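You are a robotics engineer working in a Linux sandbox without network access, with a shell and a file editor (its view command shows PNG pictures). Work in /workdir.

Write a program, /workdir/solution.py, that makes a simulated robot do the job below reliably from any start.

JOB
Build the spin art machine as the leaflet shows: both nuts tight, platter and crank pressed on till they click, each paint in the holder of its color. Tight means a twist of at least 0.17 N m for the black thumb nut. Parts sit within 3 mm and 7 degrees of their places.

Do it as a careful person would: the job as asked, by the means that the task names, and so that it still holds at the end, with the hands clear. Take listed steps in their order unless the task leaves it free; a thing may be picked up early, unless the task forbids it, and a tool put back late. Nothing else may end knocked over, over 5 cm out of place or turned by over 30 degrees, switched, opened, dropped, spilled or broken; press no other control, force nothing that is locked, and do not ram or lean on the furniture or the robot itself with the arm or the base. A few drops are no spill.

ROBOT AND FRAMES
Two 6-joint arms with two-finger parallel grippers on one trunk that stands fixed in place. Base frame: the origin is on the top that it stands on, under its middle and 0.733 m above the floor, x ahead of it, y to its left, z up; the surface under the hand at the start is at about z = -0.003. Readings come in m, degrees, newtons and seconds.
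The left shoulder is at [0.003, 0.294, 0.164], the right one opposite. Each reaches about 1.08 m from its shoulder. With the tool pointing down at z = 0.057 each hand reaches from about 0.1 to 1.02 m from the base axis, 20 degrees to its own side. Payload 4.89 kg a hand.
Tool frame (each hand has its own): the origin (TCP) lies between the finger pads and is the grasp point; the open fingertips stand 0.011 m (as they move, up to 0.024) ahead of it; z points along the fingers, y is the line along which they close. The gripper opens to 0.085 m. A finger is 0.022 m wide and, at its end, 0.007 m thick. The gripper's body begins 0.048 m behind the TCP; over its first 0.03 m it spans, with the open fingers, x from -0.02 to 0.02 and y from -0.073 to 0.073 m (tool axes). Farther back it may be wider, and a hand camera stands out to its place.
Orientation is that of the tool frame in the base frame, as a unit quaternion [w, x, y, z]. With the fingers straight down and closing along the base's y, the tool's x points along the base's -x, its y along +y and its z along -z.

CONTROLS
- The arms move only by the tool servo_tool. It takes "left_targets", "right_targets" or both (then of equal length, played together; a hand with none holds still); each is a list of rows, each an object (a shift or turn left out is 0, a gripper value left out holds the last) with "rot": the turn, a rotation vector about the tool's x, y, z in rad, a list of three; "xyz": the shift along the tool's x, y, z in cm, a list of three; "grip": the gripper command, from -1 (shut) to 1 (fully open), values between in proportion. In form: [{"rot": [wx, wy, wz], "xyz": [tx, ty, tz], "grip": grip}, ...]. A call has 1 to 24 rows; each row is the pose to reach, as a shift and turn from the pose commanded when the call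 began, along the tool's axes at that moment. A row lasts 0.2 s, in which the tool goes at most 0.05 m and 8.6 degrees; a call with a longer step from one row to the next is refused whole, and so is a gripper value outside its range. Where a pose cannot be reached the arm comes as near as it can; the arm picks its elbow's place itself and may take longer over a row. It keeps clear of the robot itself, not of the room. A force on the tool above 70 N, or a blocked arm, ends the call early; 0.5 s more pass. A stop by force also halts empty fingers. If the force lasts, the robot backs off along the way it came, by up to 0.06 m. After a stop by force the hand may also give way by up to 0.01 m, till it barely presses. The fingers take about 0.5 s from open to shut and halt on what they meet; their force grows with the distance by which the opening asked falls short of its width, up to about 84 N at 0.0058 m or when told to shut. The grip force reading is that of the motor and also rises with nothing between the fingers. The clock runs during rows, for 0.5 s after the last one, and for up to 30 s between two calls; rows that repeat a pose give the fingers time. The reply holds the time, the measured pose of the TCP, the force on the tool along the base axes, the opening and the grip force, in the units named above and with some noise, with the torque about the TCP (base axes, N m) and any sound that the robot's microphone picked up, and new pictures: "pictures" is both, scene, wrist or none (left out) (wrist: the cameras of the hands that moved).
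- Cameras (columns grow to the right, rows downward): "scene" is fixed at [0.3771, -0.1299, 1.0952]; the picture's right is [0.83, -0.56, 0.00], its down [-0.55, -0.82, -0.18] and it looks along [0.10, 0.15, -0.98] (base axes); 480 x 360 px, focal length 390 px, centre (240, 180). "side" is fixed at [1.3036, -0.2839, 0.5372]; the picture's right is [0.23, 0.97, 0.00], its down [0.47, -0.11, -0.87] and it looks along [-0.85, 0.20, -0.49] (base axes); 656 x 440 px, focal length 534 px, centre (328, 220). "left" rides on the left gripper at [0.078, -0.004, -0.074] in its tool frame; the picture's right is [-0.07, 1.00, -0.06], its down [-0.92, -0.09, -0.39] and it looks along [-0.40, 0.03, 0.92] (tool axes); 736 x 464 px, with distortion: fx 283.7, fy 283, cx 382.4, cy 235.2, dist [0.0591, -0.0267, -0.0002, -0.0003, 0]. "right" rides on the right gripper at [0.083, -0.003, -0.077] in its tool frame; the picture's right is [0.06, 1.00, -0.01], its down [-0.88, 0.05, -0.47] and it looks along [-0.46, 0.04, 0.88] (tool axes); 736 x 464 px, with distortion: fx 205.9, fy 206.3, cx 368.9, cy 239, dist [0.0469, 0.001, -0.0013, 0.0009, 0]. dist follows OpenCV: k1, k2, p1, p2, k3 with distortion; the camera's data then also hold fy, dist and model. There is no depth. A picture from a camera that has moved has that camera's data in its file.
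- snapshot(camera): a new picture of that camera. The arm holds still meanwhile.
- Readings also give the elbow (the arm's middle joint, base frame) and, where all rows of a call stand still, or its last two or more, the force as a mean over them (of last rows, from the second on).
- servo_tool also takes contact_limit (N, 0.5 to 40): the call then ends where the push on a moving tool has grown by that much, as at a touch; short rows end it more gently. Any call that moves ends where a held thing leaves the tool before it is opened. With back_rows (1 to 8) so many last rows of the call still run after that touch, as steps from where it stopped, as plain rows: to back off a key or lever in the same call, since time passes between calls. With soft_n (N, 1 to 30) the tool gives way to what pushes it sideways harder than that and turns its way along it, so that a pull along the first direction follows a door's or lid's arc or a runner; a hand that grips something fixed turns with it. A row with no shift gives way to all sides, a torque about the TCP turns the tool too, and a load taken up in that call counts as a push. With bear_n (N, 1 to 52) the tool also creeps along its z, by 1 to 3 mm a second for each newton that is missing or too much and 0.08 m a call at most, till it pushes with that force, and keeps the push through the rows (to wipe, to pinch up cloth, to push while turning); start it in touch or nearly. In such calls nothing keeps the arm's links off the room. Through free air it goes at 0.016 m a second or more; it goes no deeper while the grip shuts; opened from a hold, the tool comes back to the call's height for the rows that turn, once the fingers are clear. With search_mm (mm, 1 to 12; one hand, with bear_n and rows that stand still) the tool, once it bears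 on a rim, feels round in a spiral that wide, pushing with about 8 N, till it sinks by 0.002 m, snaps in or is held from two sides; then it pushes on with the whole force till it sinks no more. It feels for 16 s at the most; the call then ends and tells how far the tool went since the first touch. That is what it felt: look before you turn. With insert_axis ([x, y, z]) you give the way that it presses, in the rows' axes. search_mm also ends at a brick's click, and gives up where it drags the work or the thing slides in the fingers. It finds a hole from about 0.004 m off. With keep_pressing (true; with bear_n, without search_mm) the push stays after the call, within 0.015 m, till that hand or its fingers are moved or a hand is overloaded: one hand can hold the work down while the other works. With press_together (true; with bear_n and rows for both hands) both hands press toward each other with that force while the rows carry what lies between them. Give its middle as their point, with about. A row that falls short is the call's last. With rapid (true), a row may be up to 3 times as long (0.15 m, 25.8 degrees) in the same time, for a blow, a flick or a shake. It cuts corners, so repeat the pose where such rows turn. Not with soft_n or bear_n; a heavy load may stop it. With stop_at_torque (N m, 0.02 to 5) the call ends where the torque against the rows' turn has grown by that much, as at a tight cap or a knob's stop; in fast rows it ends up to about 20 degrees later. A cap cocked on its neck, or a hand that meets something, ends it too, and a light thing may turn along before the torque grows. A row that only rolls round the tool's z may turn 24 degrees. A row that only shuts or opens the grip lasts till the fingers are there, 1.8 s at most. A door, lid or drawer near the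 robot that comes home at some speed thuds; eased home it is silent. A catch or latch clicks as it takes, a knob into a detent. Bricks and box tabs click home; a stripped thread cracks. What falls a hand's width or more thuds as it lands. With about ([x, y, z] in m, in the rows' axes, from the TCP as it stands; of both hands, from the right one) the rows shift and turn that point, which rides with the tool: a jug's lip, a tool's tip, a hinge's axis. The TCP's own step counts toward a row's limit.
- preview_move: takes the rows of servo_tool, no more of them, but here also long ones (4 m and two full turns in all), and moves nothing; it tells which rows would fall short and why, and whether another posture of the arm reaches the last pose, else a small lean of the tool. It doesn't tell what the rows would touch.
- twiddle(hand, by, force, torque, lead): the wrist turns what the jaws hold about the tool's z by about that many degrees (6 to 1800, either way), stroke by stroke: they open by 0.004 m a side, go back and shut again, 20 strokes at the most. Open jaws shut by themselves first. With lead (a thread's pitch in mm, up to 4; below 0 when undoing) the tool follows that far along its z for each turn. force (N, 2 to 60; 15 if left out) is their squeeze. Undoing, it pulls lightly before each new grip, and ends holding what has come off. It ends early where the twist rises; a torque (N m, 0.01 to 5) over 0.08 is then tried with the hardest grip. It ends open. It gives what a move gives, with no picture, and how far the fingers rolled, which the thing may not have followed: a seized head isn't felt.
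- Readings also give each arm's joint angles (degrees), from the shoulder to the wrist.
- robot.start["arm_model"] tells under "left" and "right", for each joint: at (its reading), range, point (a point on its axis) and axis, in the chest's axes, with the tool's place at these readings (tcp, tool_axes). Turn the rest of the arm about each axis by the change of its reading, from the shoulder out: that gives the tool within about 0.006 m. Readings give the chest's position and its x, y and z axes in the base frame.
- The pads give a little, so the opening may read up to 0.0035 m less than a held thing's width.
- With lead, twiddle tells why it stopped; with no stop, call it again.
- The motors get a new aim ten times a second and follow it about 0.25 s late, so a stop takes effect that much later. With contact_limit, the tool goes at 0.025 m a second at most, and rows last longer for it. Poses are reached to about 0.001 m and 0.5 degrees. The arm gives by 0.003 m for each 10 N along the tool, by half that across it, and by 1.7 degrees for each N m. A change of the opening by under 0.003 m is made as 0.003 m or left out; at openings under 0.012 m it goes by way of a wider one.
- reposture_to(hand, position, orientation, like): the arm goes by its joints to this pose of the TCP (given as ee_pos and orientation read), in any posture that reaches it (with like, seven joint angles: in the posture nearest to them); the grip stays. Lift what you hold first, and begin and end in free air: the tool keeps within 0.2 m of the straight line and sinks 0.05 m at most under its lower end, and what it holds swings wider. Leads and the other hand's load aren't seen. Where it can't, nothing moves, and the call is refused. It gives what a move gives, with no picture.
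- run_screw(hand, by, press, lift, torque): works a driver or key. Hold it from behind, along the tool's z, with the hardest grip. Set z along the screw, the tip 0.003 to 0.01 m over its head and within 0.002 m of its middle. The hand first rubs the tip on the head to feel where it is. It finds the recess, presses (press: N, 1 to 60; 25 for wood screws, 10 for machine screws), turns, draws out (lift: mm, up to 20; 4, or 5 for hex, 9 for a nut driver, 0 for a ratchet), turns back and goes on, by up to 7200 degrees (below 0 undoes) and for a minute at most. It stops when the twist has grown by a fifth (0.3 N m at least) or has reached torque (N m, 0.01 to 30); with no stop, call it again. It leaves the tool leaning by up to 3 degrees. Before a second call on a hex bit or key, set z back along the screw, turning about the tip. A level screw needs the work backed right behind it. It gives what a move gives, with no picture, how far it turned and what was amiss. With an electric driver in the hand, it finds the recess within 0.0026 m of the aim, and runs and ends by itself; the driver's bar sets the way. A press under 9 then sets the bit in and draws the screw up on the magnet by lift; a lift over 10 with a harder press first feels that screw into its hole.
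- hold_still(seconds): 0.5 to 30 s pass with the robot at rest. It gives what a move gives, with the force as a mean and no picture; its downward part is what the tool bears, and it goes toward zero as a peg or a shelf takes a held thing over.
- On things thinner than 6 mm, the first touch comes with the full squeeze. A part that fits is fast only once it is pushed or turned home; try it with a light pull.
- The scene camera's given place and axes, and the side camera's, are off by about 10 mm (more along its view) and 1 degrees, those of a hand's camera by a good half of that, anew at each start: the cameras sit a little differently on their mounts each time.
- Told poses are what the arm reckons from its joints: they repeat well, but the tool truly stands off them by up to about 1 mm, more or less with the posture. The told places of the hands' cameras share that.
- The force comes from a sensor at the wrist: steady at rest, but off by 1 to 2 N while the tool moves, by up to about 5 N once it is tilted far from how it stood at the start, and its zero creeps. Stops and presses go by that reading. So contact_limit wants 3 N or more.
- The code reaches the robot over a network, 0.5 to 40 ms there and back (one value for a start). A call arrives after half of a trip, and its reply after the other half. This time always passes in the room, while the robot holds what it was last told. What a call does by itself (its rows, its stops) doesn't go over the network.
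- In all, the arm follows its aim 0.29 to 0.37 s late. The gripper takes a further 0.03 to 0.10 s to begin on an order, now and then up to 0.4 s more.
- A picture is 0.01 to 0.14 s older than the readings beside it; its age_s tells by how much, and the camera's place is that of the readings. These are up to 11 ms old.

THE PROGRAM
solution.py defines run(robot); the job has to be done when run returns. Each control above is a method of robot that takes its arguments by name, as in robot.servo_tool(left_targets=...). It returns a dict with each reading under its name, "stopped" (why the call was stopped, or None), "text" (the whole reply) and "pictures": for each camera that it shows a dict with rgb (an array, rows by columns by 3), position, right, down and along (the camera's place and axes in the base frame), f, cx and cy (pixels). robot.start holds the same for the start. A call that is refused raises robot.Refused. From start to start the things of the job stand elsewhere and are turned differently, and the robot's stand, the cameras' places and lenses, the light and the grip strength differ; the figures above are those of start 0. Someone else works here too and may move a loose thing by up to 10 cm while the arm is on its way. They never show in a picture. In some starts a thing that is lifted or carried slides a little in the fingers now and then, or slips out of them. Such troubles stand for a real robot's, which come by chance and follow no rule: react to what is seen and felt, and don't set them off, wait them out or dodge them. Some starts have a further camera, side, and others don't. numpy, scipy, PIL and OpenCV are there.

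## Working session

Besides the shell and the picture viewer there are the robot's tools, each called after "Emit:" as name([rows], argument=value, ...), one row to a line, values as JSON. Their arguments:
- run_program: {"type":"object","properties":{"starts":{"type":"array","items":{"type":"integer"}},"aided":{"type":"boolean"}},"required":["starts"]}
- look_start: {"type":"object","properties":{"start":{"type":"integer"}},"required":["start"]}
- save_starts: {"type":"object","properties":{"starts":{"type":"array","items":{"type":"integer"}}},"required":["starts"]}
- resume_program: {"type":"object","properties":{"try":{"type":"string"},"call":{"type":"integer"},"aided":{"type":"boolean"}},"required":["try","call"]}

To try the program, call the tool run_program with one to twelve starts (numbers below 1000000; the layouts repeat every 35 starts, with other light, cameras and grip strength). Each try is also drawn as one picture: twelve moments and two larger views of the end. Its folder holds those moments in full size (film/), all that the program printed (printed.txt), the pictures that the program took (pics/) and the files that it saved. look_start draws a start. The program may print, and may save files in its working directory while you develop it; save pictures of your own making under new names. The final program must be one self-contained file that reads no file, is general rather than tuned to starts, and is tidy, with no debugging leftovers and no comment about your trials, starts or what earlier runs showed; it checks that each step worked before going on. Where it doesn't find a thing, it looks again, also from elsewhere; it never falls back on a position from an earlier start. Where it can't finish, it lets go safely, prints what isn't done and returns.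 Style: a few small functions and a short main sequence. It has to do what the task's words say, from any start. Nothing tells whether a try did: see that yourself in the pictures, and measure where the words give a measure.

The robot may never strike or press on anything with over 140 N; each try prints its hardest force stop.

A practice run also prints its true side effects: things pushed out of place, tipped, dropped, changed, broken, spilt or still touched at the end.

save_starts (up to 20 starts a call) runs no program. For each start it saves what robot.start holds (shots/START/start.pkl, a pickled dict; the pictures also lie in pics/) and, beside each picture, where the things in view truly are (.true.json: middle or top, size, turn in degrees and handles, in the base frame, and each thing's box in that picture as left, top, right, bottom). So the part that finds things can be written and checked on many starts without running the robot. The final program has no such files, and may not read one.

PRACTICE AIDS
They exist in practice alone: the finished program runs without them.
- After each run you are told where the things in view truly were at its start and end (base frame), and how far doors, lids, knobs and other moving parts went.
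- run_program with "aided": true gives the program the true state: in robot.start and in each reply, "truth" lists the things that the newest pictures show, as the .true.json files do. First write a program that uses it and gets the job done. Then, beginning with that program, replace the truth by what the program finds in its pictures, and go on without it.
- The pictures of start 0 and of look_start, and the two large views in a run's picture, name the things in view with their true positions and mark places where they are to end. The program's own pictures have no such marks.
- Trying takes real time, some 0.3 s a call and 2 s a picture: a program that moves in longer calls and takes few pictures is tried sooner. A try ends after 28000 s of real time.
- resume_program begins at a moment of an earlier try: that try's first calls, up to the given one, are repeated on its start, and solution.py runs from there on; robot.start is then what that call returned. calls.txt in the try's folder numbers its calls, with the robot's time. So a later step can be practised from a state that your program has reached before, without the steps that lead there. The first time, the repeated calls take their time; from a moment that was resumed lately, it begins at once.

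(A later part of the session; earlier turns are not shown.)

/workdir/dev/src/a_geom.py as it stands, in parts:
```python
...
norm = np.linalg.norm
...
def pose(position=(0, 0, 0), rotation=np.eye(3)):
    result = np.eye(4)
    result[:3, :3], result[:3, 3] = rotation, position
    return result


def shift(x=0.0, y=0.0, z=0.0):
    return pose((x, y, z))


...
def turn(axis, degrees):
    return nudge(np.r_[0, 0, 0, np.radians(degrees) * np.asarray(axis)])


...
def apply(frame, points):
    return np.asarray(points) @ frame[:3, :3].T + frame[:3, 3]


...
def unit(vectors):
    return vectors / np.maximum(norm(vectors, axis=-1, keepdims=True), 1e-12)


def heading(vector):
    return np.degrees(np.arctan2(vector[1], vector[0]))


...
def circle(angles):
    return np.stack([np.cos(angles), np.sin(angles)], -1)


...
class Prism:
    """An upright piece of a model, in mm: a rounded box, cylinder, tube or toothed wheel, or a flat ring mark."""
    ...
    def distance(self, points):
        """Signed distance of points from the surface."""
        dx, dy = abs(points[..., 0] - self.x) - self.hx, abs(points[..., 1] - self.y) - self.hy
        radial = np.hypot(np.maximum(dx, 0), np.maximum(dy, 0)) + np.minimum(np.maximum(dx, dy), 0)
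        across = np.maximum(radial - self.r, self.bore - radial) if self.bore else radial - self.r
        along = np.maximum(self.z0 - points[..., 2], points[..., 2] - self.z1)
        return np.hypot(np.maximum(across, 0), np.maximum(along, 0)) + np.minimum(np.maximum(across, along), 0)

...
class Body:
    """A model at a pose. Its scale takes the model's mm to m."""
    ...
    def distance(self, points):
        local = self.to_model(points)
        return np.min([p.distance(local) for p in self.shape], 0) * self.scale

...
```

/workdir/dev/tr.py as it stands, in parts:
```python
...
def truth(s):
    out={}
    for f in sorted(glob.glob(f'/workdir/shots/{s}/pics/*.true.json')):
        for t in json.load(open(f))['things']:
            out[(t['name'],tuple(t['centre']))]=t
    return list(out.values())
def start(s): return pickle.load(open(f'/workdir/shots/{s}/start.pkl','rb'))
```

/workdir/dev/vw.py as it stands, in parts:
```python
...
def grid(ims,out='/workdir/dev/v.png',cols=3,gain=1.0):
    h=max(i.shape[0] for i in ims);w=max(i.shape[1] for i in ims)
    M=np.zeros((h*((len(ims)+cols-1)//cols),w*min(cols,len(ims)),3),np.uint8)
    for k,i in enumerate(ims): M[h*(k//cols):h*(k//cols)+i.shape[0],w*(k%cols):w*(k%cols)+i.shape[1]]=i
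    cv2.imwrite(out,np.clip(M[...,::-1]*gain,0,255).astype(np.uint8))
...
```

```bash
cd /workdir/dev; cat geofit.py vw.py tr.py; cat lib0.py
```

```text
exec(open('/workdir/dev/src/a_geom.py').read())
from vw import load,grid
P=Prism
SH={'spin art base':[P(2,-11.5,0,y=-19,hx=150.5,hy=69.5),P(11.5,0,0,x=-53.2),P(11.5,0,0),P(11.5,0,0,x=53.2),
 P(15.3,0,15,x=-97,y=-70,bore=12),P(15.3,0,15,x=-54,y=-70,bore=12),P(15.3,0,15,x=-10.5,y=-70,bore=12),
 P(9.5,0,31,x=-133),P(9.5,0,31,x=133),P(2.8,31,55,x=-133),P(2.8,31,55,x=133),P(2.8,0,28,x=-53.2),P(2.8,0,38),P(2.8,0,28,x=53.2)],
'gear bridge':[P(0.5,0,9.6,hx=146.5,hy=18),P(8,9.6,9.6,x=-53.2),P(8,9.6,9.6,x=53.2),P(3.3,9.6,9.6),P(3.5,9.6,9.6,x=-133),P(3.5,9.6,9.6,x=133)],
'purple gear':[P(17.2,0,9.5,teeth=10),P(7.6,9.5,50),P(3.5,50,58)],
'green gear':[P(40.5,0,9.5,teeth=26),P(17.2,9.5,21,teeth=10),P(7.6,21,30,bore=3.2)],
'orange gear':[P(40.5,11,21,teeth=26),P(7.6,21,50),P(3.5,50,58)],
'splash guard':[P(50.5,0,29,bore=47),P(47,0,3,bore=8.5)],
'white platter':[P(37.5,0,4),P(7,4,25)],
'yellow paint dropper':[P(11.5,0,38),P(7,42,49),P(2,49,58)],
'black thumb nut':[P(12.2,0,15.3,bore=3)],
'red crank':[P(8.5,0,15),P(6.7,0,33,x=33),P(0.3,0,6.5,x=16.5,hx=16.5,hy=5.5)]}
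class View:
    def __init__(s,d,mount):
        s.d=d;s.mount=mount
        R=np.array([d['right'],d['down'],d['along']]).T
        s.told=pose(d['position'],Rotation.from_matrix(R).as_matrix())
        s.img=cv2.GaussianBlur(d['rgb'].astype('f4'),(0,0),0.6)
    def cam(s,m=None): return s.told@nudge(s.mount if m is None else m)
    def project(s,Xw,m=None):
        c=apply(inverse(s.cam(m)),Xw);z=np.maximum(c[...,2],0.01);x=c[...,0]/z;y=c[...,1]/z
        k1,k2,p1,p2,k3=s.d['dist'];r=np.minimum(x*x+y*y,4);k=1+r*(k1+r*(k2+r*k3))
        return np.stack([(x*k+2*p1*x*y+p2*(r+2*x*x))*s.d['f']+s.d['cx'],(y*k+p1*(r+2*y*y)+2*p2*x*y)*s.d['fy']+s.d['cy']],-1)
def measure(v,b,L,others):
    eye=v.cam()[:3,3];pts,dr=b.edges(eye);W=b.to_world(pts)
    u=v.project(W);t=unit(v.project(b.to_world(pts+dr*0.3))-u);n=t[:,::-1]*(1,-1)
    ok=(u[:,0]>10)&(u[:,0]<726)&(u[:,1]>10)&(u[:,1]<285)
    for o in others: ok&=~o.hides(W,eye)
    s=np.arange(-L-1,L+1.01,0.5)
    prof=cv2.remap(v.img,(u[:,None]+n[:,None]*s[:,None]).astype('f4'),None,cv2.INTER_CUBIC)
    g=norm(prof[:,2:]-prof[:,:-2],axis=-1);s=s[2:-2]
    pk=(g[:,1:-1]>=g[:,2:])&(g[:,1:-1]>g[:,:-2])
    sc=g[:,1:-1]*pk*np.exp(-0.5*(s/(0.6*L))**2);i=sc.argmax(1);k=np.arange(len(i))
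    a,c,d=g[k,i],g[k,i+1],g[k,i+2]
    off=s[i]+0.25*(a-d)/np.minimum(a-2*c+d,-1e-6)
    ok&=(sc.max(1)>0)&(c>4)
    return np.nonzero(ok)[0],(u+n*off[:,None])[ok],n[ok],np.minimum(c[ok]/15,1)
def draw(v,bodies,k=2):
    im=cv2.resize(np.clip(v.d['rgb']*1.4,0,255).astype('u1'),None,fx=k,fy=k,interpolation=cv2.INTER_CUBIC)
    eye=v.cam()[:3,3]
    for b in bodies:
        W=b.to_world(b.edges(eye)[0]);W=W[~b.hides(W,eye)]
        for u in v.project(W): cv2.circle(im,(int((u[0]+.5)*k),int((u[1]+.5)*k)),1,(255,0,255),-1)
    return im

def derivs(b,eye,keys):
    e=b.to_model(eye);out=[]
    for i,p in enumerate(b.shape):
        pts=p.edges(e)[0];J=np.zeros((len(pts),3,len(keys)))
        rad=pts[:,:2]-(p.x,p.y);rr=norm(rad,axis=1);isb=(abs(rr-p.bore)<1e-6)
        sh=(pts[:,2]-p.z0)/max(p.z1-p.z0,1e-9) if p.z1>p.z0 else np.ones(len(pts))
        for j,key in enumerate(keys):
            for (ii,k) in (key if isinstance(key,list) else [key]):
                if ii!=i: continue
                if k=='x':J[:,0,j]=1
                if k=='y':J[:,1,j]=1
                if k=='z1':J[:,2,j]+=sh
                if k=='z0':J[:,2,j]+=1-sh
                if k=='r':J[:,:2,j]=unit(rad)*(~isb)[:,None]
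                if k=='bore':J[:,:2,j]=unit(rad)*isb[:,None]
                if k=='hx':J[:,0,j]=rad[:,0]/(p.hx+p.r)
                if k=='hy':J[:,1,j]=rad[:,1]/(p.hy+p.r)
        out.append(J)
    return np.concatenate(out)
def mk(x,b,keys):
    sh=list(b.shape)
    for key,d in zip(keys,x[6:]):
        for i,k in (key if isinstance(key,list) else [key]): sh[i]=replace(sh[i],**{k:getattr(sh[i],k)+d})
    return Body(b.name,sh,b.frame@nudge(x[:6]*1e-3),b.scale)
def gfit(b,BV,sched,keys,M=None,prior=np.zeros(6),others=()):
    for L,geo in sched:
        ks=keys if geo else []
        ms=[measure(v,b,L,[b]+list(others)) for v in BV]
        E=[(b.edges(v.cam()[:3,3])[0][m[0]],derivs(b,v.cam()[:3,3],ks)[m[0]]) for v,m in zip(BV,ms)]
        def res(x):
            F=b.frame@nudge(x[12:18]*1e-3);o=[x[18:]*0.1,x[12:18]*prior,x[:12]*1e-3]
            for v,(i,u,n,w),(p,J) in zip(BV,ms,E):
                m=v.mount+1e-3*(x[:6] if v.d['side']=='left' else x[6:12])*(M is not None)
                o.append(((v.project(apply(F,(p+J@x[18:])*b.scale),m)-u)*n).sum(1)*w)
            return np.concatenate(o)
        r=least_squares(res,np.zeros(18+len(ks)),loss='cauchy',f_scale=L/5,x_scale=10,max_nfev=15)
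        if M: M['left']+=r.x[:6]*1e-3;M['right']+=r.x[6:12]*1e-3
        b=mk(r.x[12:],b,ks)
        if M: print(L,np.median(abs(r.fun)).round(3),(M['left']*1e3).round(2),(M['right']*1e3).round(2),b.position.round(4),tilt(b.frame).round(2))
    print(b.name,np.median(abs(r.fun)).round(3),b.position.round(4),tilt(b.frame).round(2),heading(b.frame[:3,0]).round(1))
    for p in b.shape: print('   ',{k:round(float(v),2) for k,v in vars(p).items() if v and k!='coloured'})
    return b
if __name__=='__main__':
    import pickle
    D=load('006_start4');M={'left':np.array([0,0,0.008,0,0,0]),'right':np.zeros(6)}
    V=[View(d,M[d['side']]) for d in D[:45]]
    base=Body('spin art base',SH['spin art base'],pose((0.509,0.003,0.0215))@turn(Z,97)@shift(y=0.019))
    BV=[v for v in V if v.d['tag']=='base']
    keys=[(i,k) for i,p in enumerate(base.shape) for k in (['y','hx','hy','z0'] if i==0 else ['r']+(['x','y'] if i!=2 else [])+(['z1'] if i>3 else [])+(['bore'] if p.bore else [])) if (i,k)!=(1,'y')]
    base=gfit(base,BV,((14,0),(14,0),(12,0),(8,0),(6,0),(4,0),(4,1),(3,1),(3,1),(2,1),(2,1)),keys,M)
    pickle.dump((M,base.frame),open('cal4.pkl','wb'))
    grid([draw(BV[i],[base])[:600,250:1200] for i in(1,3,13,16)],cols=2)
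import pickle,numpy as np,cv2
def load(run): return pickle.load(open(f'/workdir/runs/{run}/views.pkl','rb'))
def grid(ims,out='/workdir/dev/v.png',cols=3,gain=1.0):
    h=max(i.shape[0] for i in ims);w=max(i.shape[1] for i in ims)
    M=np.zeros((h*((len(ims)+cols-1)//cols),w*min(cols,len(ims)),3),np.uint8)
    for k,i in enumerate(ims): M[h*(k//cols):h*(k//cols)+i.shape[0],w*(k%cols):w*(k%cols)+i.shape[1]]=i
    cv2.imwrite(out,np.clip(M[...,::-1]*gain,0,255).astype(np.uint8))
def proj(v,X):
    R=np.array([v['right'],v['down'],v['along']]);K=np.array([[v['f'],0,v['cx']],[0,v.get('fy',v['f']),v['cy']],[0,0,1]])
    return cv2.projectPoints((np.atleast_2d(X)-v['position'])@R.T,np.zeros(3),np.zeros(3),K,np.array(v.get('dist',np.zeros(5)),float))[0][:,0]
def crop(v,X,r,size=400):
    u=proj(v,X)[0];k=size/(2*r)
    return cv2.warpAffine(v['rgb'],np.array([[k,0,size/2-k*u[0]],[0,k,size/2-k*u[1]]]),(size,size),flags=cv2.INTER_CUBIC)
import json,glob,pickle,numpy as np
def truth(s):
    out={}
    for f in sorted(glob.glob(f'/workdir/shots/{s}/pics/*.true.json')):
        for t in json.load(open(f))['things']:
            out[(t['name'],tuple(t['centre']))]=t
    return list(out.values())
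def start(s): return pickle.load(open(f'/workdir/shots/{s}/start.pkl','rb'))
import numpy as np, cv2, pickle, time
from scipy.spatial.transform import Rotation as Rot
def rv(v): return Rot.from_rotvec(v).as_matrix()
def Rz(d): return rv([0,0,np.radians(d)])
def Ry(d): return rv([0,np.radians(d),0])
def Rx(d): return rv([np.radians(d),0,0])
DOWN=np.diag([-1.,1,-1])
def q2R(q): return Rot.from_quat([q[1],q[2],q[3],q[0]]).as_matrix()
VIEWS=[]
def dump(): pickle.dump(VIEWS,open('views.pkl','wb'))
class Arm:
    def __init__(s,robot,side):
        s.r=robot;s.side=side;s.last=robot.start
    @property
    def p(s): return np.array(s.last[s.side+'_ee_pos'])
    @property
    def R(s): return q2R(s.last[s.side+'_orientation'])
    @property
    def gap(s): return s.last[s.side+'_finger_gap']
    def rows(s,poses,grip=None):
        o=[]
        for p,R in poses:
            row={'xyz':(s.R.T@(p-s.p)*100).tolist(),'rot':Rot.from_matrix(s.R.T@R).as_rotvec().tolist()}
            if grip is not None: row['grip']=float(np.clip(grip/0.0425-1,-1,1))
            o.append(row)
        return o
    def raw(s,rows,**kw):
        s.last=s.r.servo_tool(**{s.side+'_targets':rows},**kw)
        s.note();return s.last
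    def note(s):
        t=[l for l in s.last['text'].split('\n') if not l.startswith(('left_','right_','chest','time_s','truth','left joints allow','right joints allow'))]
        if t and t!=['done']: print('   TEXT',t)
    def go(s,p=None,R=None,grip=None,step=0.04,hold=0,turn=8,**kw):
        p=s.p if p is None else np.array(p,float);R=s.R if R is None else R
        w=Rot.from_matrix(R@s.R.T).as_rotvec()
        n=int(max(1,np.ceil(np.linalg.norm(p-s.p)/step),np.ceil(np.degrees(np.linalg.norm(w))/turn)))
        P=[(s.p+(p-s.p)*(i+1)/n,rv(w*(i+1)/n)@s.R) for i in range(n)]+[(p,R)]*hold
        while P:
            c,P=P[:24],P[24:]
            s.raw(s.rows(c,grip),**kw)
            if s.last['stopped']: break
        return s.last
    def snap(s,tag=''):
        q=s.r.snapshot(camera=s.side);v=dict(q['pictures'][s.side])
        v.update(side=s.side,p=s.p,R=s.R,gap=s.gap,tag=tag,truth=q.get('truth'))
        VIEWS.append(v);return v
    def show(s,tag=''):
        l=s.last;k=s.side
        print(tag,'t',l['time_s'],'pos',l[k+'_ee_pos'],'F',l[k+'_wrist_force'],'M',l[k+'_moment'],'gap',l[k+'_finger_gap'],'gf',l[k+'_gripper_force'],l['stopped'],{a:b for a,b in l.items() if not a.startswith(('left','right','chest')) and a not in('text','pictures','stopped','time_s','truth','arm_model')})
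    def look(s,c,yaw,tilt,d,tag='',roll=0,ang=12):
        R=Rz(yaw)@DOWN@Ry(tilt)@Rx(roll)
        a=np.radians(ang)
        s.go(np.array(c)-R@(np.array([0.08,0,-0.075])+d*np.array([-np.sin(a),0,np.cos(a)])),R,hold=2)
        return s.snap(tag)
```

```bash
cd /workdir/dev; cat exp1.py | head -120; cat leaf.py; python -c "
from tr import *
for t in truth(0): print(t)
s=start(0); print({k:v for k,v in s['pictures']['left'].items() if k!='rgb'}); print(s['arm_model']['left'])"
```

```text
S=0.965e-3
def tip(g): return 0.024-0.05715+np.sqrt(0.05715**2-(g/2-0.006)**2)
BASE={'left':np.array([0.4893,0.0011,0.0251]),'right':np.array([0.4898,0.0005,0.025])}
def bp(A,x,y=0,z=0): return BASE[A.side]+Rz(96.85)@np.array([x,y,z])*S
def up(z): return np.array([0,0,z])
def exact(A,p,R):
    A.go(p,R,hold=1);A.go(p,R,hold=1)
def pick(A,p,yaw,w,zt,grip=0):
    R=Rz(yaw)@DOWN
    q=np.array([p[0],p[1],0.010+zt*S+tip(w)])
    A.go([A.p[0],A.p[1],0.16]);A.go([q[0],q[1],0.16],R,grip=w+0.02)
    A.go(q+up(0.03),R,hold=1);A.snap('pre');A.go(q,R,step=0.01,hold=1);A.show('at')
    A.raw([{'grip':grip/0.0425-1}]*2);A.show('grip');A.snap('grip')
    A.go([q[0],q[1],0.16],R,hold=1);A.show('lift');A.snap('lift')
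    return zt*S+tip(w)
def put(A,t,yaw,h,depth,w,release=True):
    R=Rz(yaw)@DOWN;q=t+up(h)
    A.go([q[0],q[1],0.16],R);exact(A,q+up(depth+0.004),R);A.snap('over');A.show('over')
    A.go(q-up(0.003),R,step=0.002,contact_limit=6);A.show('down rest %.1f'%((A.p[2]-q[2])*1e3))
    if A.p[2]-q[2]>depth-0.003:
        A.raw([{}]*3,bear_n=10,search_mm=3);A.show('search rest %s'%((A.p-q)*1e3).round(1))
    if A.p[2]-q[2]>0.002 and release:
        A.raw([{'rot':[0,0,np.radians(a)]} for a in(3,6,9,6,3,0,-3,-6,-9,-5,0)],bear_n=4);A.show('wiggle rest %s'%((A.p-q)*1e3).round(1))
    A.snap('in')
    if release: let(A,w)
    return q
def let(A,w):
    A.raw([{'grip':(w+0.012)/0.0425-1}]*2);A.go([A.p[0],A.p[1],0.16],hold=1);A.snap('after')
def show(A,B,tag):
    p,R=A.p,A.R;pb,Rb=B.p,B.R
    s=1 if A.side=='left' else -1
    A.go([0.58,s*0.1,0.27]);B.go([0.58,-s*0.25,0.25],Rz(s*90)@DOWN)
    B.look([0.58,s*0.1,0.24],s*90,-85,0.17,tag,ang=20)
    B.go([0.58,-s*0.25,0.25],Rz(s*90)@DOWN);B.go(pb,Rb)
from vw import *
import tr
exec(open('src/a_geom.py').read())
ims=[]
for s in range(35):
    st=tr.start(s);T={t['name']:t for t in tr.truth(s)}
    b=T['grey work board'];B=pose(b['centre'])@turn(Z,b['yaw'])
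    g=np.array([[x,y,0.006] for x in np.linspace(-.4,.4,30) for y in np.linspace(-.14,.14,10) if abs(x)>0.18])
    o=[]
    for c in('scene','left','right'):
        p=st['pictures'][c];u=proj(p,apply(B,g)).round().astype(int);ok=(u[:,0]>=0)&(u[:,0]<p['rgb'].shape[1])&(u[:,1]>=0)&(u[:,1]<(360 if c=='scene' else 280))
        o.append(np.median(p['rgb'][u[ok,1],u[ok,0]],0).astype(int) if ok.any() else None)
    print(s,*o,end=' | ' if s%2==0 else '\n')
    if 'spin art leaflet' not in T: continue
    l=T['spin art leaflet'];F=pose([*l['centre'][:2],l['foot_top_z'][0]])@turn(Z,l['yaw'])@shift(y=-0.094)@turn(X,62)
    x,y=np.meshgrid(np.linspace(-.24,.24,300),np.linspace(.33,-.03,225))
    P=apply(F,np.stack([x,y,0*x],-1).reshape(-1,3))
    best=max(('scene','side'),key=lambda c:cv2.contourArea(np.clip(proj(st['pictures'][c],P[[0,299,-1,-300]]),0,st['pictures'][c]['rgb'].shape[1::-1]).astype('f4')))
    p=st['pictures'][best];ims.append(cv2.remap(p['rgb'],proj(p,P).reshape(225,300,2).astype('f4'),None,cv2.INTER_CUBIC))
grid(ims,cols=6,gain=1.4)
{'name': 'spin art base', 'centre': [0.417, -0.105, 0.042], 'size': [0.297, 0.139, 0.065], 'yaw': 133.0, 'tilt': 0, 'foot_top_z': [0.009, 0.074], 'box': [235, 177, 380, 278]}
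{'name': 'purple gear', 'centre': [0.763, -0.341, 0.037], 'size': [0.032, 0.033, 0.056], 'yaw': -92.0, 'tilt': 0, 'foot_top_z': [0.009, 0.066], 'box': [179, 348, 204, 391]}
{'name': 'green gear', 'centre': [0.52, -0.31, 0.024], 'size': [0.078, 0.078, 0.029], 'yaw': -52.0, 'tilt': 0, 'foot_top_z': [0.009, 0.038], 'box': [185, 259, 231, 289]}
{'name': 'orange gear', 'centre': [0.629, -0.384, 0.037], 'size': [0.078, 0.078, 0.056], 'yaw': -52.0, 'tilt': 0, 'foot_top_z': [0.009, 0.066], 'box': [133, 291, 187, 335]}
{'name': 'gear bridge', 'centre': [0.527, -0.003, 0.014], 'size': [0.286, 0.036, 0.009], 'yaw': 132.0, 'tilt': 0, 'foot_top_z': [0.009, 0.019], 'box': [327, 217, 423, 298]}
{'name': 'splash guard', 'centre': [0.174, 0.106, 0.023], 'size': [0.098, 0.098, 0.028], 'yaw': 100.0, 'tilt': 0, 'foot_top_z': [0.009, 0.037], 'box': [357, 154, 398, 181]}
{'name': 'red paint dropper', 'centre': [0.112, 0.186, 0.037], 'size': [0.023, 0.023, 0.056], 'yaw': -142.0, 'tilt': 0, 'foot_top_z': [0.009, 0.066], 'box': [395, 139, 405, 162]}
{'name': 'yellow paint dropper', 'centre': [0.265, -0.12, 0.037], 'size': [0.023, 0.023, 0.056], 'yaw': 41.0, 'tilt': 0, 'foot_top_z': [0.009, 0.066], 'box': [286, 175, 297, 201]}
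{'name': 'blue paint dropper', 'centre': [0.269, 0.289, 0.037], 'size': [0.023, 0.023, 0.056], 'yaw': 160.0, 'tilt': 0, 'foot_top_z': [0.009, 0.066], 'box': [458, 159, 470, 183]}
{'name': 'black thumb nut', 'centre': [0.714, -0.12, 0.017], 'size': [0.024, 0.023, 0.015], 'yaw': 7.0, 'tilt': 0, 'foot_top_z': [0.009, 0.024], 'box': [335, 319, 352, 335]}
{'name': 'black thumb nut', 'centre': [0.398, 0.157, 0.017], 'size': [0.024, 0.023, 0.015], 'yaw': 133.0, 'tilt': 0, 'foot_top_z': [0.009, 0.024], 'box': [427, 204, 439, 215]}
{'name': 'white platter', 'centre': [0.176, 0.266, 0.02], 'size': [0.073, 0.073, 0.024], 'yaw': 119.0, 'tilt': 18, 'foot_top_z': [-0.005, 0.045], 'box': [423, 158, 453, 171]}
{'name': 'red crank', 'centre': [0.802, -0.281, 0.017], 'size': [0.047, 0.017, 0.032], 'yaw': 133.0, 'tilt': 90, 'foot_top_z': [0.008, 0.026], 'box': [217, 373, 260, 403]}
{'name': 'spin art leaflet', 'centre': [0.284, -0.312, 0.13], 'size': [0.42, 0.193, 0.265], 'yaw': 128.0, 'tilt': 0, 'foot_top_z': [-0.003, 0.262], 'box': [65, 68, 302, 279]}
{'name': 'grey work board', 'centre': [0.45, -0.075, 0.003], 'size': [0.86, 0.34, 0.012], 'yaw': 133.0, 'tilt': 0, 'foot_top_z': [-0.003, 0.009], 'box': [79, 151, 492, 440]}
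{'position': array([0.3892, 0.0845, 0.4309]), 'right': array([0.072 , 0.9953, 0.0649]), 'down': array([ 0.9149, -0.0918,  0.393 ]), 'along': array([ 0.3971,  0.0311, -0.9173]), 'f': 283.7, 'cx': 382.4, 'cy': 235.2, 'fy': 283.0, 'dist': array([ 0.0591, -0.0267, -0.0002, -0.0003,  0.    ]), 'model': 'radial', 'age_s': 0.044}
{'at': [24.44, 2.02, 0.0, 86.42, 88.45, 90.03, 24.41], 'range': [[-170.0, 170.0], [-95.0, 112.0], [0.0, 0.0], [2.0, 164.0], [-66.0, 273.0], [-170.0, 170.0], [-175.0, 175.0]], 'point': [[0.06, 0.42, 0.0], [0.0029, 0.2944, 0.0], [0.0029, 0.2944, 0.0], [0.0708, 0.4074, 0.4248], [0.4275, 0.2453, 0.4354], [0.375, 0.1297, 0.4354], [0.466, 0.0883, 0.3354]], 'axis': [[0.0, 0.0, -1.0], [0.4137, 0.9104, 0.0], [0.0, 0.0, 0.0], [0.4137, 0.9104, 0.0], [-0.4137, -0.9104, 0.0], [0.9104, -0.4137, 0.0001], [-0.0004, -0.0005, 1.0]], 'slides': [False, False, False, False, False, False, False], 'tcp': [0.4661, 0.0884, 0.1934], 'tool_axes': [[-1.0, 0.0006, -0.0004], [0.0006, 1.0, 0.0005], [0.0004, 0.0005, -1.0]]}
```

View /workdir/start0/pics/000_side.png

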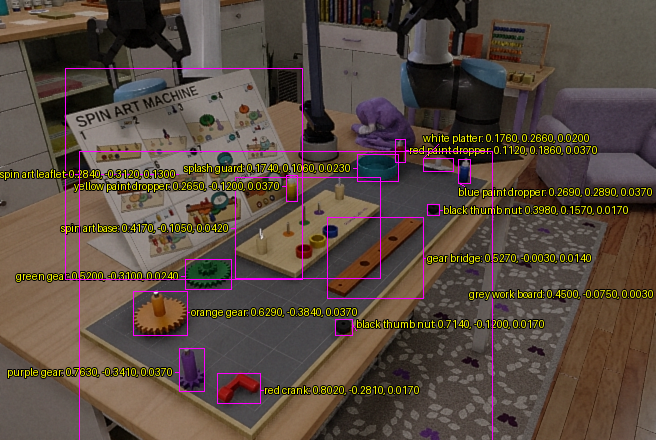

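```bash
cd /workdir/dev; df -h /workdir | tail -1; cat > t1.py <<'E'
import tr
exec(open('src/a_geom.py').read())
for s in range(35):
    st=tr.start(s);T={t['name']:t for t in tr.truth(s)}
    if 'spin art leaflet' not in T: continue
    l=T['spin art leaflet'];F=pose([*l['centre'][:2],l['foot_top_z'][0]])@turn(Z,l['yaw'])@shift(y=-0.094)@turn(X,62)
    x,y=np.meshgrid(np.linspace(-.21,.21,30),np.linspace(.1,.3,10));P=apply(F,np.stack([x,y,0*x],-1).reshape(-1,3))
    o=[]
    for sg,side in((-1,'left'),(1,'right')):
        d=P[:,:2]-(0.06,-sg*0.42);i=norm(d,axis=1).argmin()
        o.append('%s d=%.3f at %4.0f start out %4.0f'%(side,norm(d[i]),-sg*heading(d[i])+90,-st[side+'_joint angles'][0]))
    sh=[t for t in tr.truth(s) if 'shirt' in t['name']]
    print(s,*o,[(t['centre'],t['size']) for t in sh] if s%5==0 else '')
E
python t1.py
```

```text
/dev/vda        252G  1.8G   80G   3% /
0 left d=0.553 at   14 start out  -24 right d=0.196 at   53 start out   13 []
1 left d=0.340 at   25 start out  -29 right d=0.134 at   25 start out   -8 
2 left d=0.237 at   46 start out  -24 right d=0.282 at   23 start out   14 
3 left d=0.345 at   29 start out  -19 right d=0.194 at   52 start out   11 
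4 left d=0.341 at   21 start out  -15 right d=0.169 at   53 start out   -3 
5 left d=0.507 at    5 start out  -14 right d=0.179 at   45 start out  -12 []
6 left d=0.245 at   28 start out  -19 right d=0.238 at   31 start out    4 
7 left d=0.217 at   49 start out  -20 right d=0.326 at   32 start out   -0 
8 left d=0.223 at   30 start out  -19 right d=0.288 at   37 start out    3 
9 left d=0.175 at   23 start out  -12 right d=0.311 at   30 start out    1 
10 left d=0.272 at   36 start out  -18 right d=0.225 at   25 start out   17 []
11 left d=0.321 at   32 start out  -17 right d=0.175 at   23 start out   -6 
12 left d=0.235 at   36 start out  -20 right d=0.252 at   24 start out   14 
13 left d=0.232 at   29 start out  -24 right d=0.236 at   23 start out   25 
14 left d=0.258 at   11 start out  -24 right d=0.202 at   32 start out    7 
16 left d=0.250 at   31 start out  -18 right d=0.233 at   28 start out   22 
17 left d=0.221 at   45 start out  -14 right d=0.293 at   26 start out   -6 
18 left d=0.352 at   21 start out  -20 right d=0.135 at   46 start out    9 
19 left d=0.474 at    3 start out  -23 right d=0.160 at   48 start out    2 
20 left d=0.365 at   19 start out  -24 right d=0.126 at   54 start out    2 []
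21 left d=0.244 at   44 start out   -9 right d=0.268 at   21 start out   -5 
22 left d=0.195 at   36 start out   -8 right d=0.274 at   16 start out   -1 
23 left d=0.243 at   15 start out  -17 right d=0.219 at   31 start out   -5 
24 left d=0.282 at   45 start out  -18 right d=0.249 at   22 start out   16 
25 left d=0.172 at   68 start out  -23 right d=0.382 at   21 start out    4 []
26 left d=0.295 at   19 start out  -11 right d=0.158 at   26 start out    0 
27 left d=0.393 at   25 start out  -24 right d=0.135 at   60 start out   16 
28 left d=0.243 at   43 start out  -24 right d=0.282 at   31 start out   14 
29 left d=0.227 at   37 start out  -13 right d=0.259 at   21 start out    0 
30 left d=0.570 at   11 start out  -17 right d=0.175 at   46 start out   -8 []
31 left d=0.293 at   17 start out  -16 right d=0.221 at   48 start out   13 
32 left d=0.235 at   15 start out  -20 right d=0.207 at   21 start out    2 
33 left d=0.233 at   51 start out  -31 right d=0.296 at   17 start out   -0 
34 left d=0.278 at   13 start out  -22 right d=0.185 at   35 start out    6 
```

```bash
cd /workdir/dev; cat > t1.py <<'E'
import tr
exec(open('src/a_geom.py').read())
def links(sign,p,z):
    foot=np.array([0.06,-sign*0.42,0.164]);W=p-0.242*z;o=W-foot;rho=np.hypot(*o[:2])
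    if rho<0.16: return None
    a=np.arctan2(o[1],o[0])-sign*np.arcsin(0.134/rho);d=np.r_[circle(a),0];n=sign*np.cross(Z,d);l=-sign*unit(np.cross(n,z))
    e=o-0.1*l-0.134*n;s=norm(e)
    if not 0.125<s<0.81: return None
    r=np.arctan2(e[2],e@d)+np.arccos((0.425**2+s*s-0.392**2)/(0.85*s));el=0.425*(np.cos(r)*d+np.sin(r)*Z)
    caps=[(0.04*n,0.158*n,.06),(0.138*n,0.138*n+el,.05),(el+0.03*n,el+.147*n,.055),(el,e,.04),(e,e+.134*n,.04),(e+.134*n,o,.04)]
    return np.concatenate([np.linspace(a,b,15) for a,b,r in caps])+foot,np.repeat([c[2] for c in caps],15)
for s in range(35):
    T=tr.truth(s);l=[t for t in T if 'leaflet' in t['name']]
    if not l: continue
    l=l[0];F=pose([*l['centre'][:2],l['foot_top_z'][0]])@turn(Z,l['yaw'])@shift(y=-0.094)@turn(X,62)
    L=Body('l',[Prism(0,-4,0,y=150,hx=210,hy=150)],F)
    o=[]
    b=[t for t in T if 'base' in t['name']][0]
    T=T+[{'name':'post%d'%k,'centre':np.array(b['centre'])+k*0.133*np.r_[circle(np.radians(b['yaw'])),0]} for k in(-1,1)]
    for t in T:
        if 'leaflet' in t['name'] or 'board' in t['name']: continue
        c=[]
        for sg in(-1,1):
            k=links(sg,np.array([*t['centre'][:2],0.045]),-Z)
            c.append(-999 if k is None else int(1e3*(L.distance(k[0])-k[1]).min()))
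        if max(c)<25 or ('base' in t['name'] and min(c)<25): o.append('%s(%.2f,%.2f)%s'%(t['name'][:9],*t['centre'][:2],c))
    print(s,*o)
E
python t1.py; python - <<'E'
import sys; sys.path.insert(0,'/workdir/dev')
from vw import *
import tr
grid([tr.start(s)['pictures']['scene']['rgb'] for s in (1,18,20,26,11,9)],gain=1.4)
E
```

```text
0 purple ge(0.76,-0.34)[-999, -12] orange ge(0.63,-0.38)[-999, 10] red crank(0.80,-0.28)[-999, -22]
1 spin art (0.51,-0.05)[149, 23] orange ge(0.71,-0.46)[-999, -43] black thu(0.44,-0.40)[1, -36] red crank(0.64,-0.34)[-999, -41]
2 yellow pa(0.75,0.03)[24, 22] blue pain(0.80,0.17)[13, -999]
3 black thu(0.74,-0.27)[-999, 20]
4 orange ge(0.55,-0.42)[-999, 16] red crank(0.68,-0.27)[-999, 16]
5 green gea(0.59,-0.35)[-999, -4] orange ge(0.79,-0.29)[-999, -30] red crank(0.65,-0.29)[-999, -9]
6
7
8 red paint(0.67,0.35)[23, -999] blue pain(0.68,0.39)[23, -999]
9 blue pain(0.62,0.39)[-16, -999] black thu(0.73,0.38)[-19, -999] white pla(0.56,0.41)[-15, -999]
10
11 purple ge(0.65,-0.42)[-999, -16] orange ge(0.45,-0.41)[-999, -13] black thu(0.65,-0.32)[-999, -20] red crank(0.72,-0.25)[-999, -30]
12 red paint(0.75,0.24)[23, -999] black thu(0.76,0.16)[13, -39]
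13
14 purple ge(0.57,-0.43)[-999, 10] orange ge(0.56,-0.36)[-999, 20] black thu(0.68,-0.29)[-999, 5] red crank(0.68,-0.36)[-999, 1]
16
17 red paint(0.73,0.29)[20, -999] yellow pa(0.69,0.44)[19, -999] blue pain(0.71,0.39)[19, -999]
18 purple ge(0.65,-0.42)[-999, -29] orange ge(0.47,-0.44)[-999, -12] black thu(0.58,-0.30)[-11, 6] red crank(0.69,-0.38)[-999, -31]
19 orange ge(0.68,-0.34)[-999, -28] black thu(0.77,-0.19)[-999, -37] white pla(0.53,-0.39)[-999, -15] red crank(0.76,-0.38)[-999, -43]
20 purple ge(0.47,-0.40)[-999, 5] orange ge(0.56,-0.41)[-999, -7] black thu(0.73,-0.34)[-999, -26] red crank(0.69,-0.39)[-999, -25]
21 blue pain(0.77,0.07)[19, -1]
22 red paint(0.68,0.28)[4, -999] yellow pa(0.64,0.46)[0, -999] blue pain(0.45,0.39)[23, -22] white pla(0.54,0.45)[6, -999]
23 purple ge(0.71,0.04)[23, 2] black thu(0.71,-0.29)[-999, 15] red crank(0.72,-0.13)[-14, 10]
24
25 splash gu(0.69,0.49)[0, -999] red paint(0.73,0.29)[16, -999]
26 purple ge(0.60,-0.32)[-999, -29] orange ge(0.52,-0.43)[-999, -30] black thu(0.69,-0.17)[-2, -29] red crank(0.66,-0.39)[-999, -33]
27 purple ge(0.72,-0.39)[-999, -15] orange ge(0.52,-0.46)[-999, 1] red crank(0.61,-0.48)[-999, -14]
28 blue pain(0.80,0.11)[1, -36]
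29 red paint(0.74,0.31)[15, -999] black thu(0.72,0.01)[14, 19] black thu(0.74,0.14)[14, -24]
30 purple ge(0.84,-0.18)[-999, -49] orange ge(0.76,-0.39)[-999, -33] black thu(0.87,-0.27)[-999, -46] white pla(0.60,-0.35)[-999, -7] red crank(0.84,-0.33)[-999, -45]
31
32 purple ge(0.64,-0.06)[12, 10] orange ge(0.48,-0.44)[-999, 12] black thu(0.57,-0.31)[-46, 17] red crank(0.62,-0.28)[-42, 12]
33
34 purple ge(0.65,-0.32)[-999, -1] orange ge(0.50,-0.46)[-999, -2] black thu(0.63,-0.38)[-999, -5]
```

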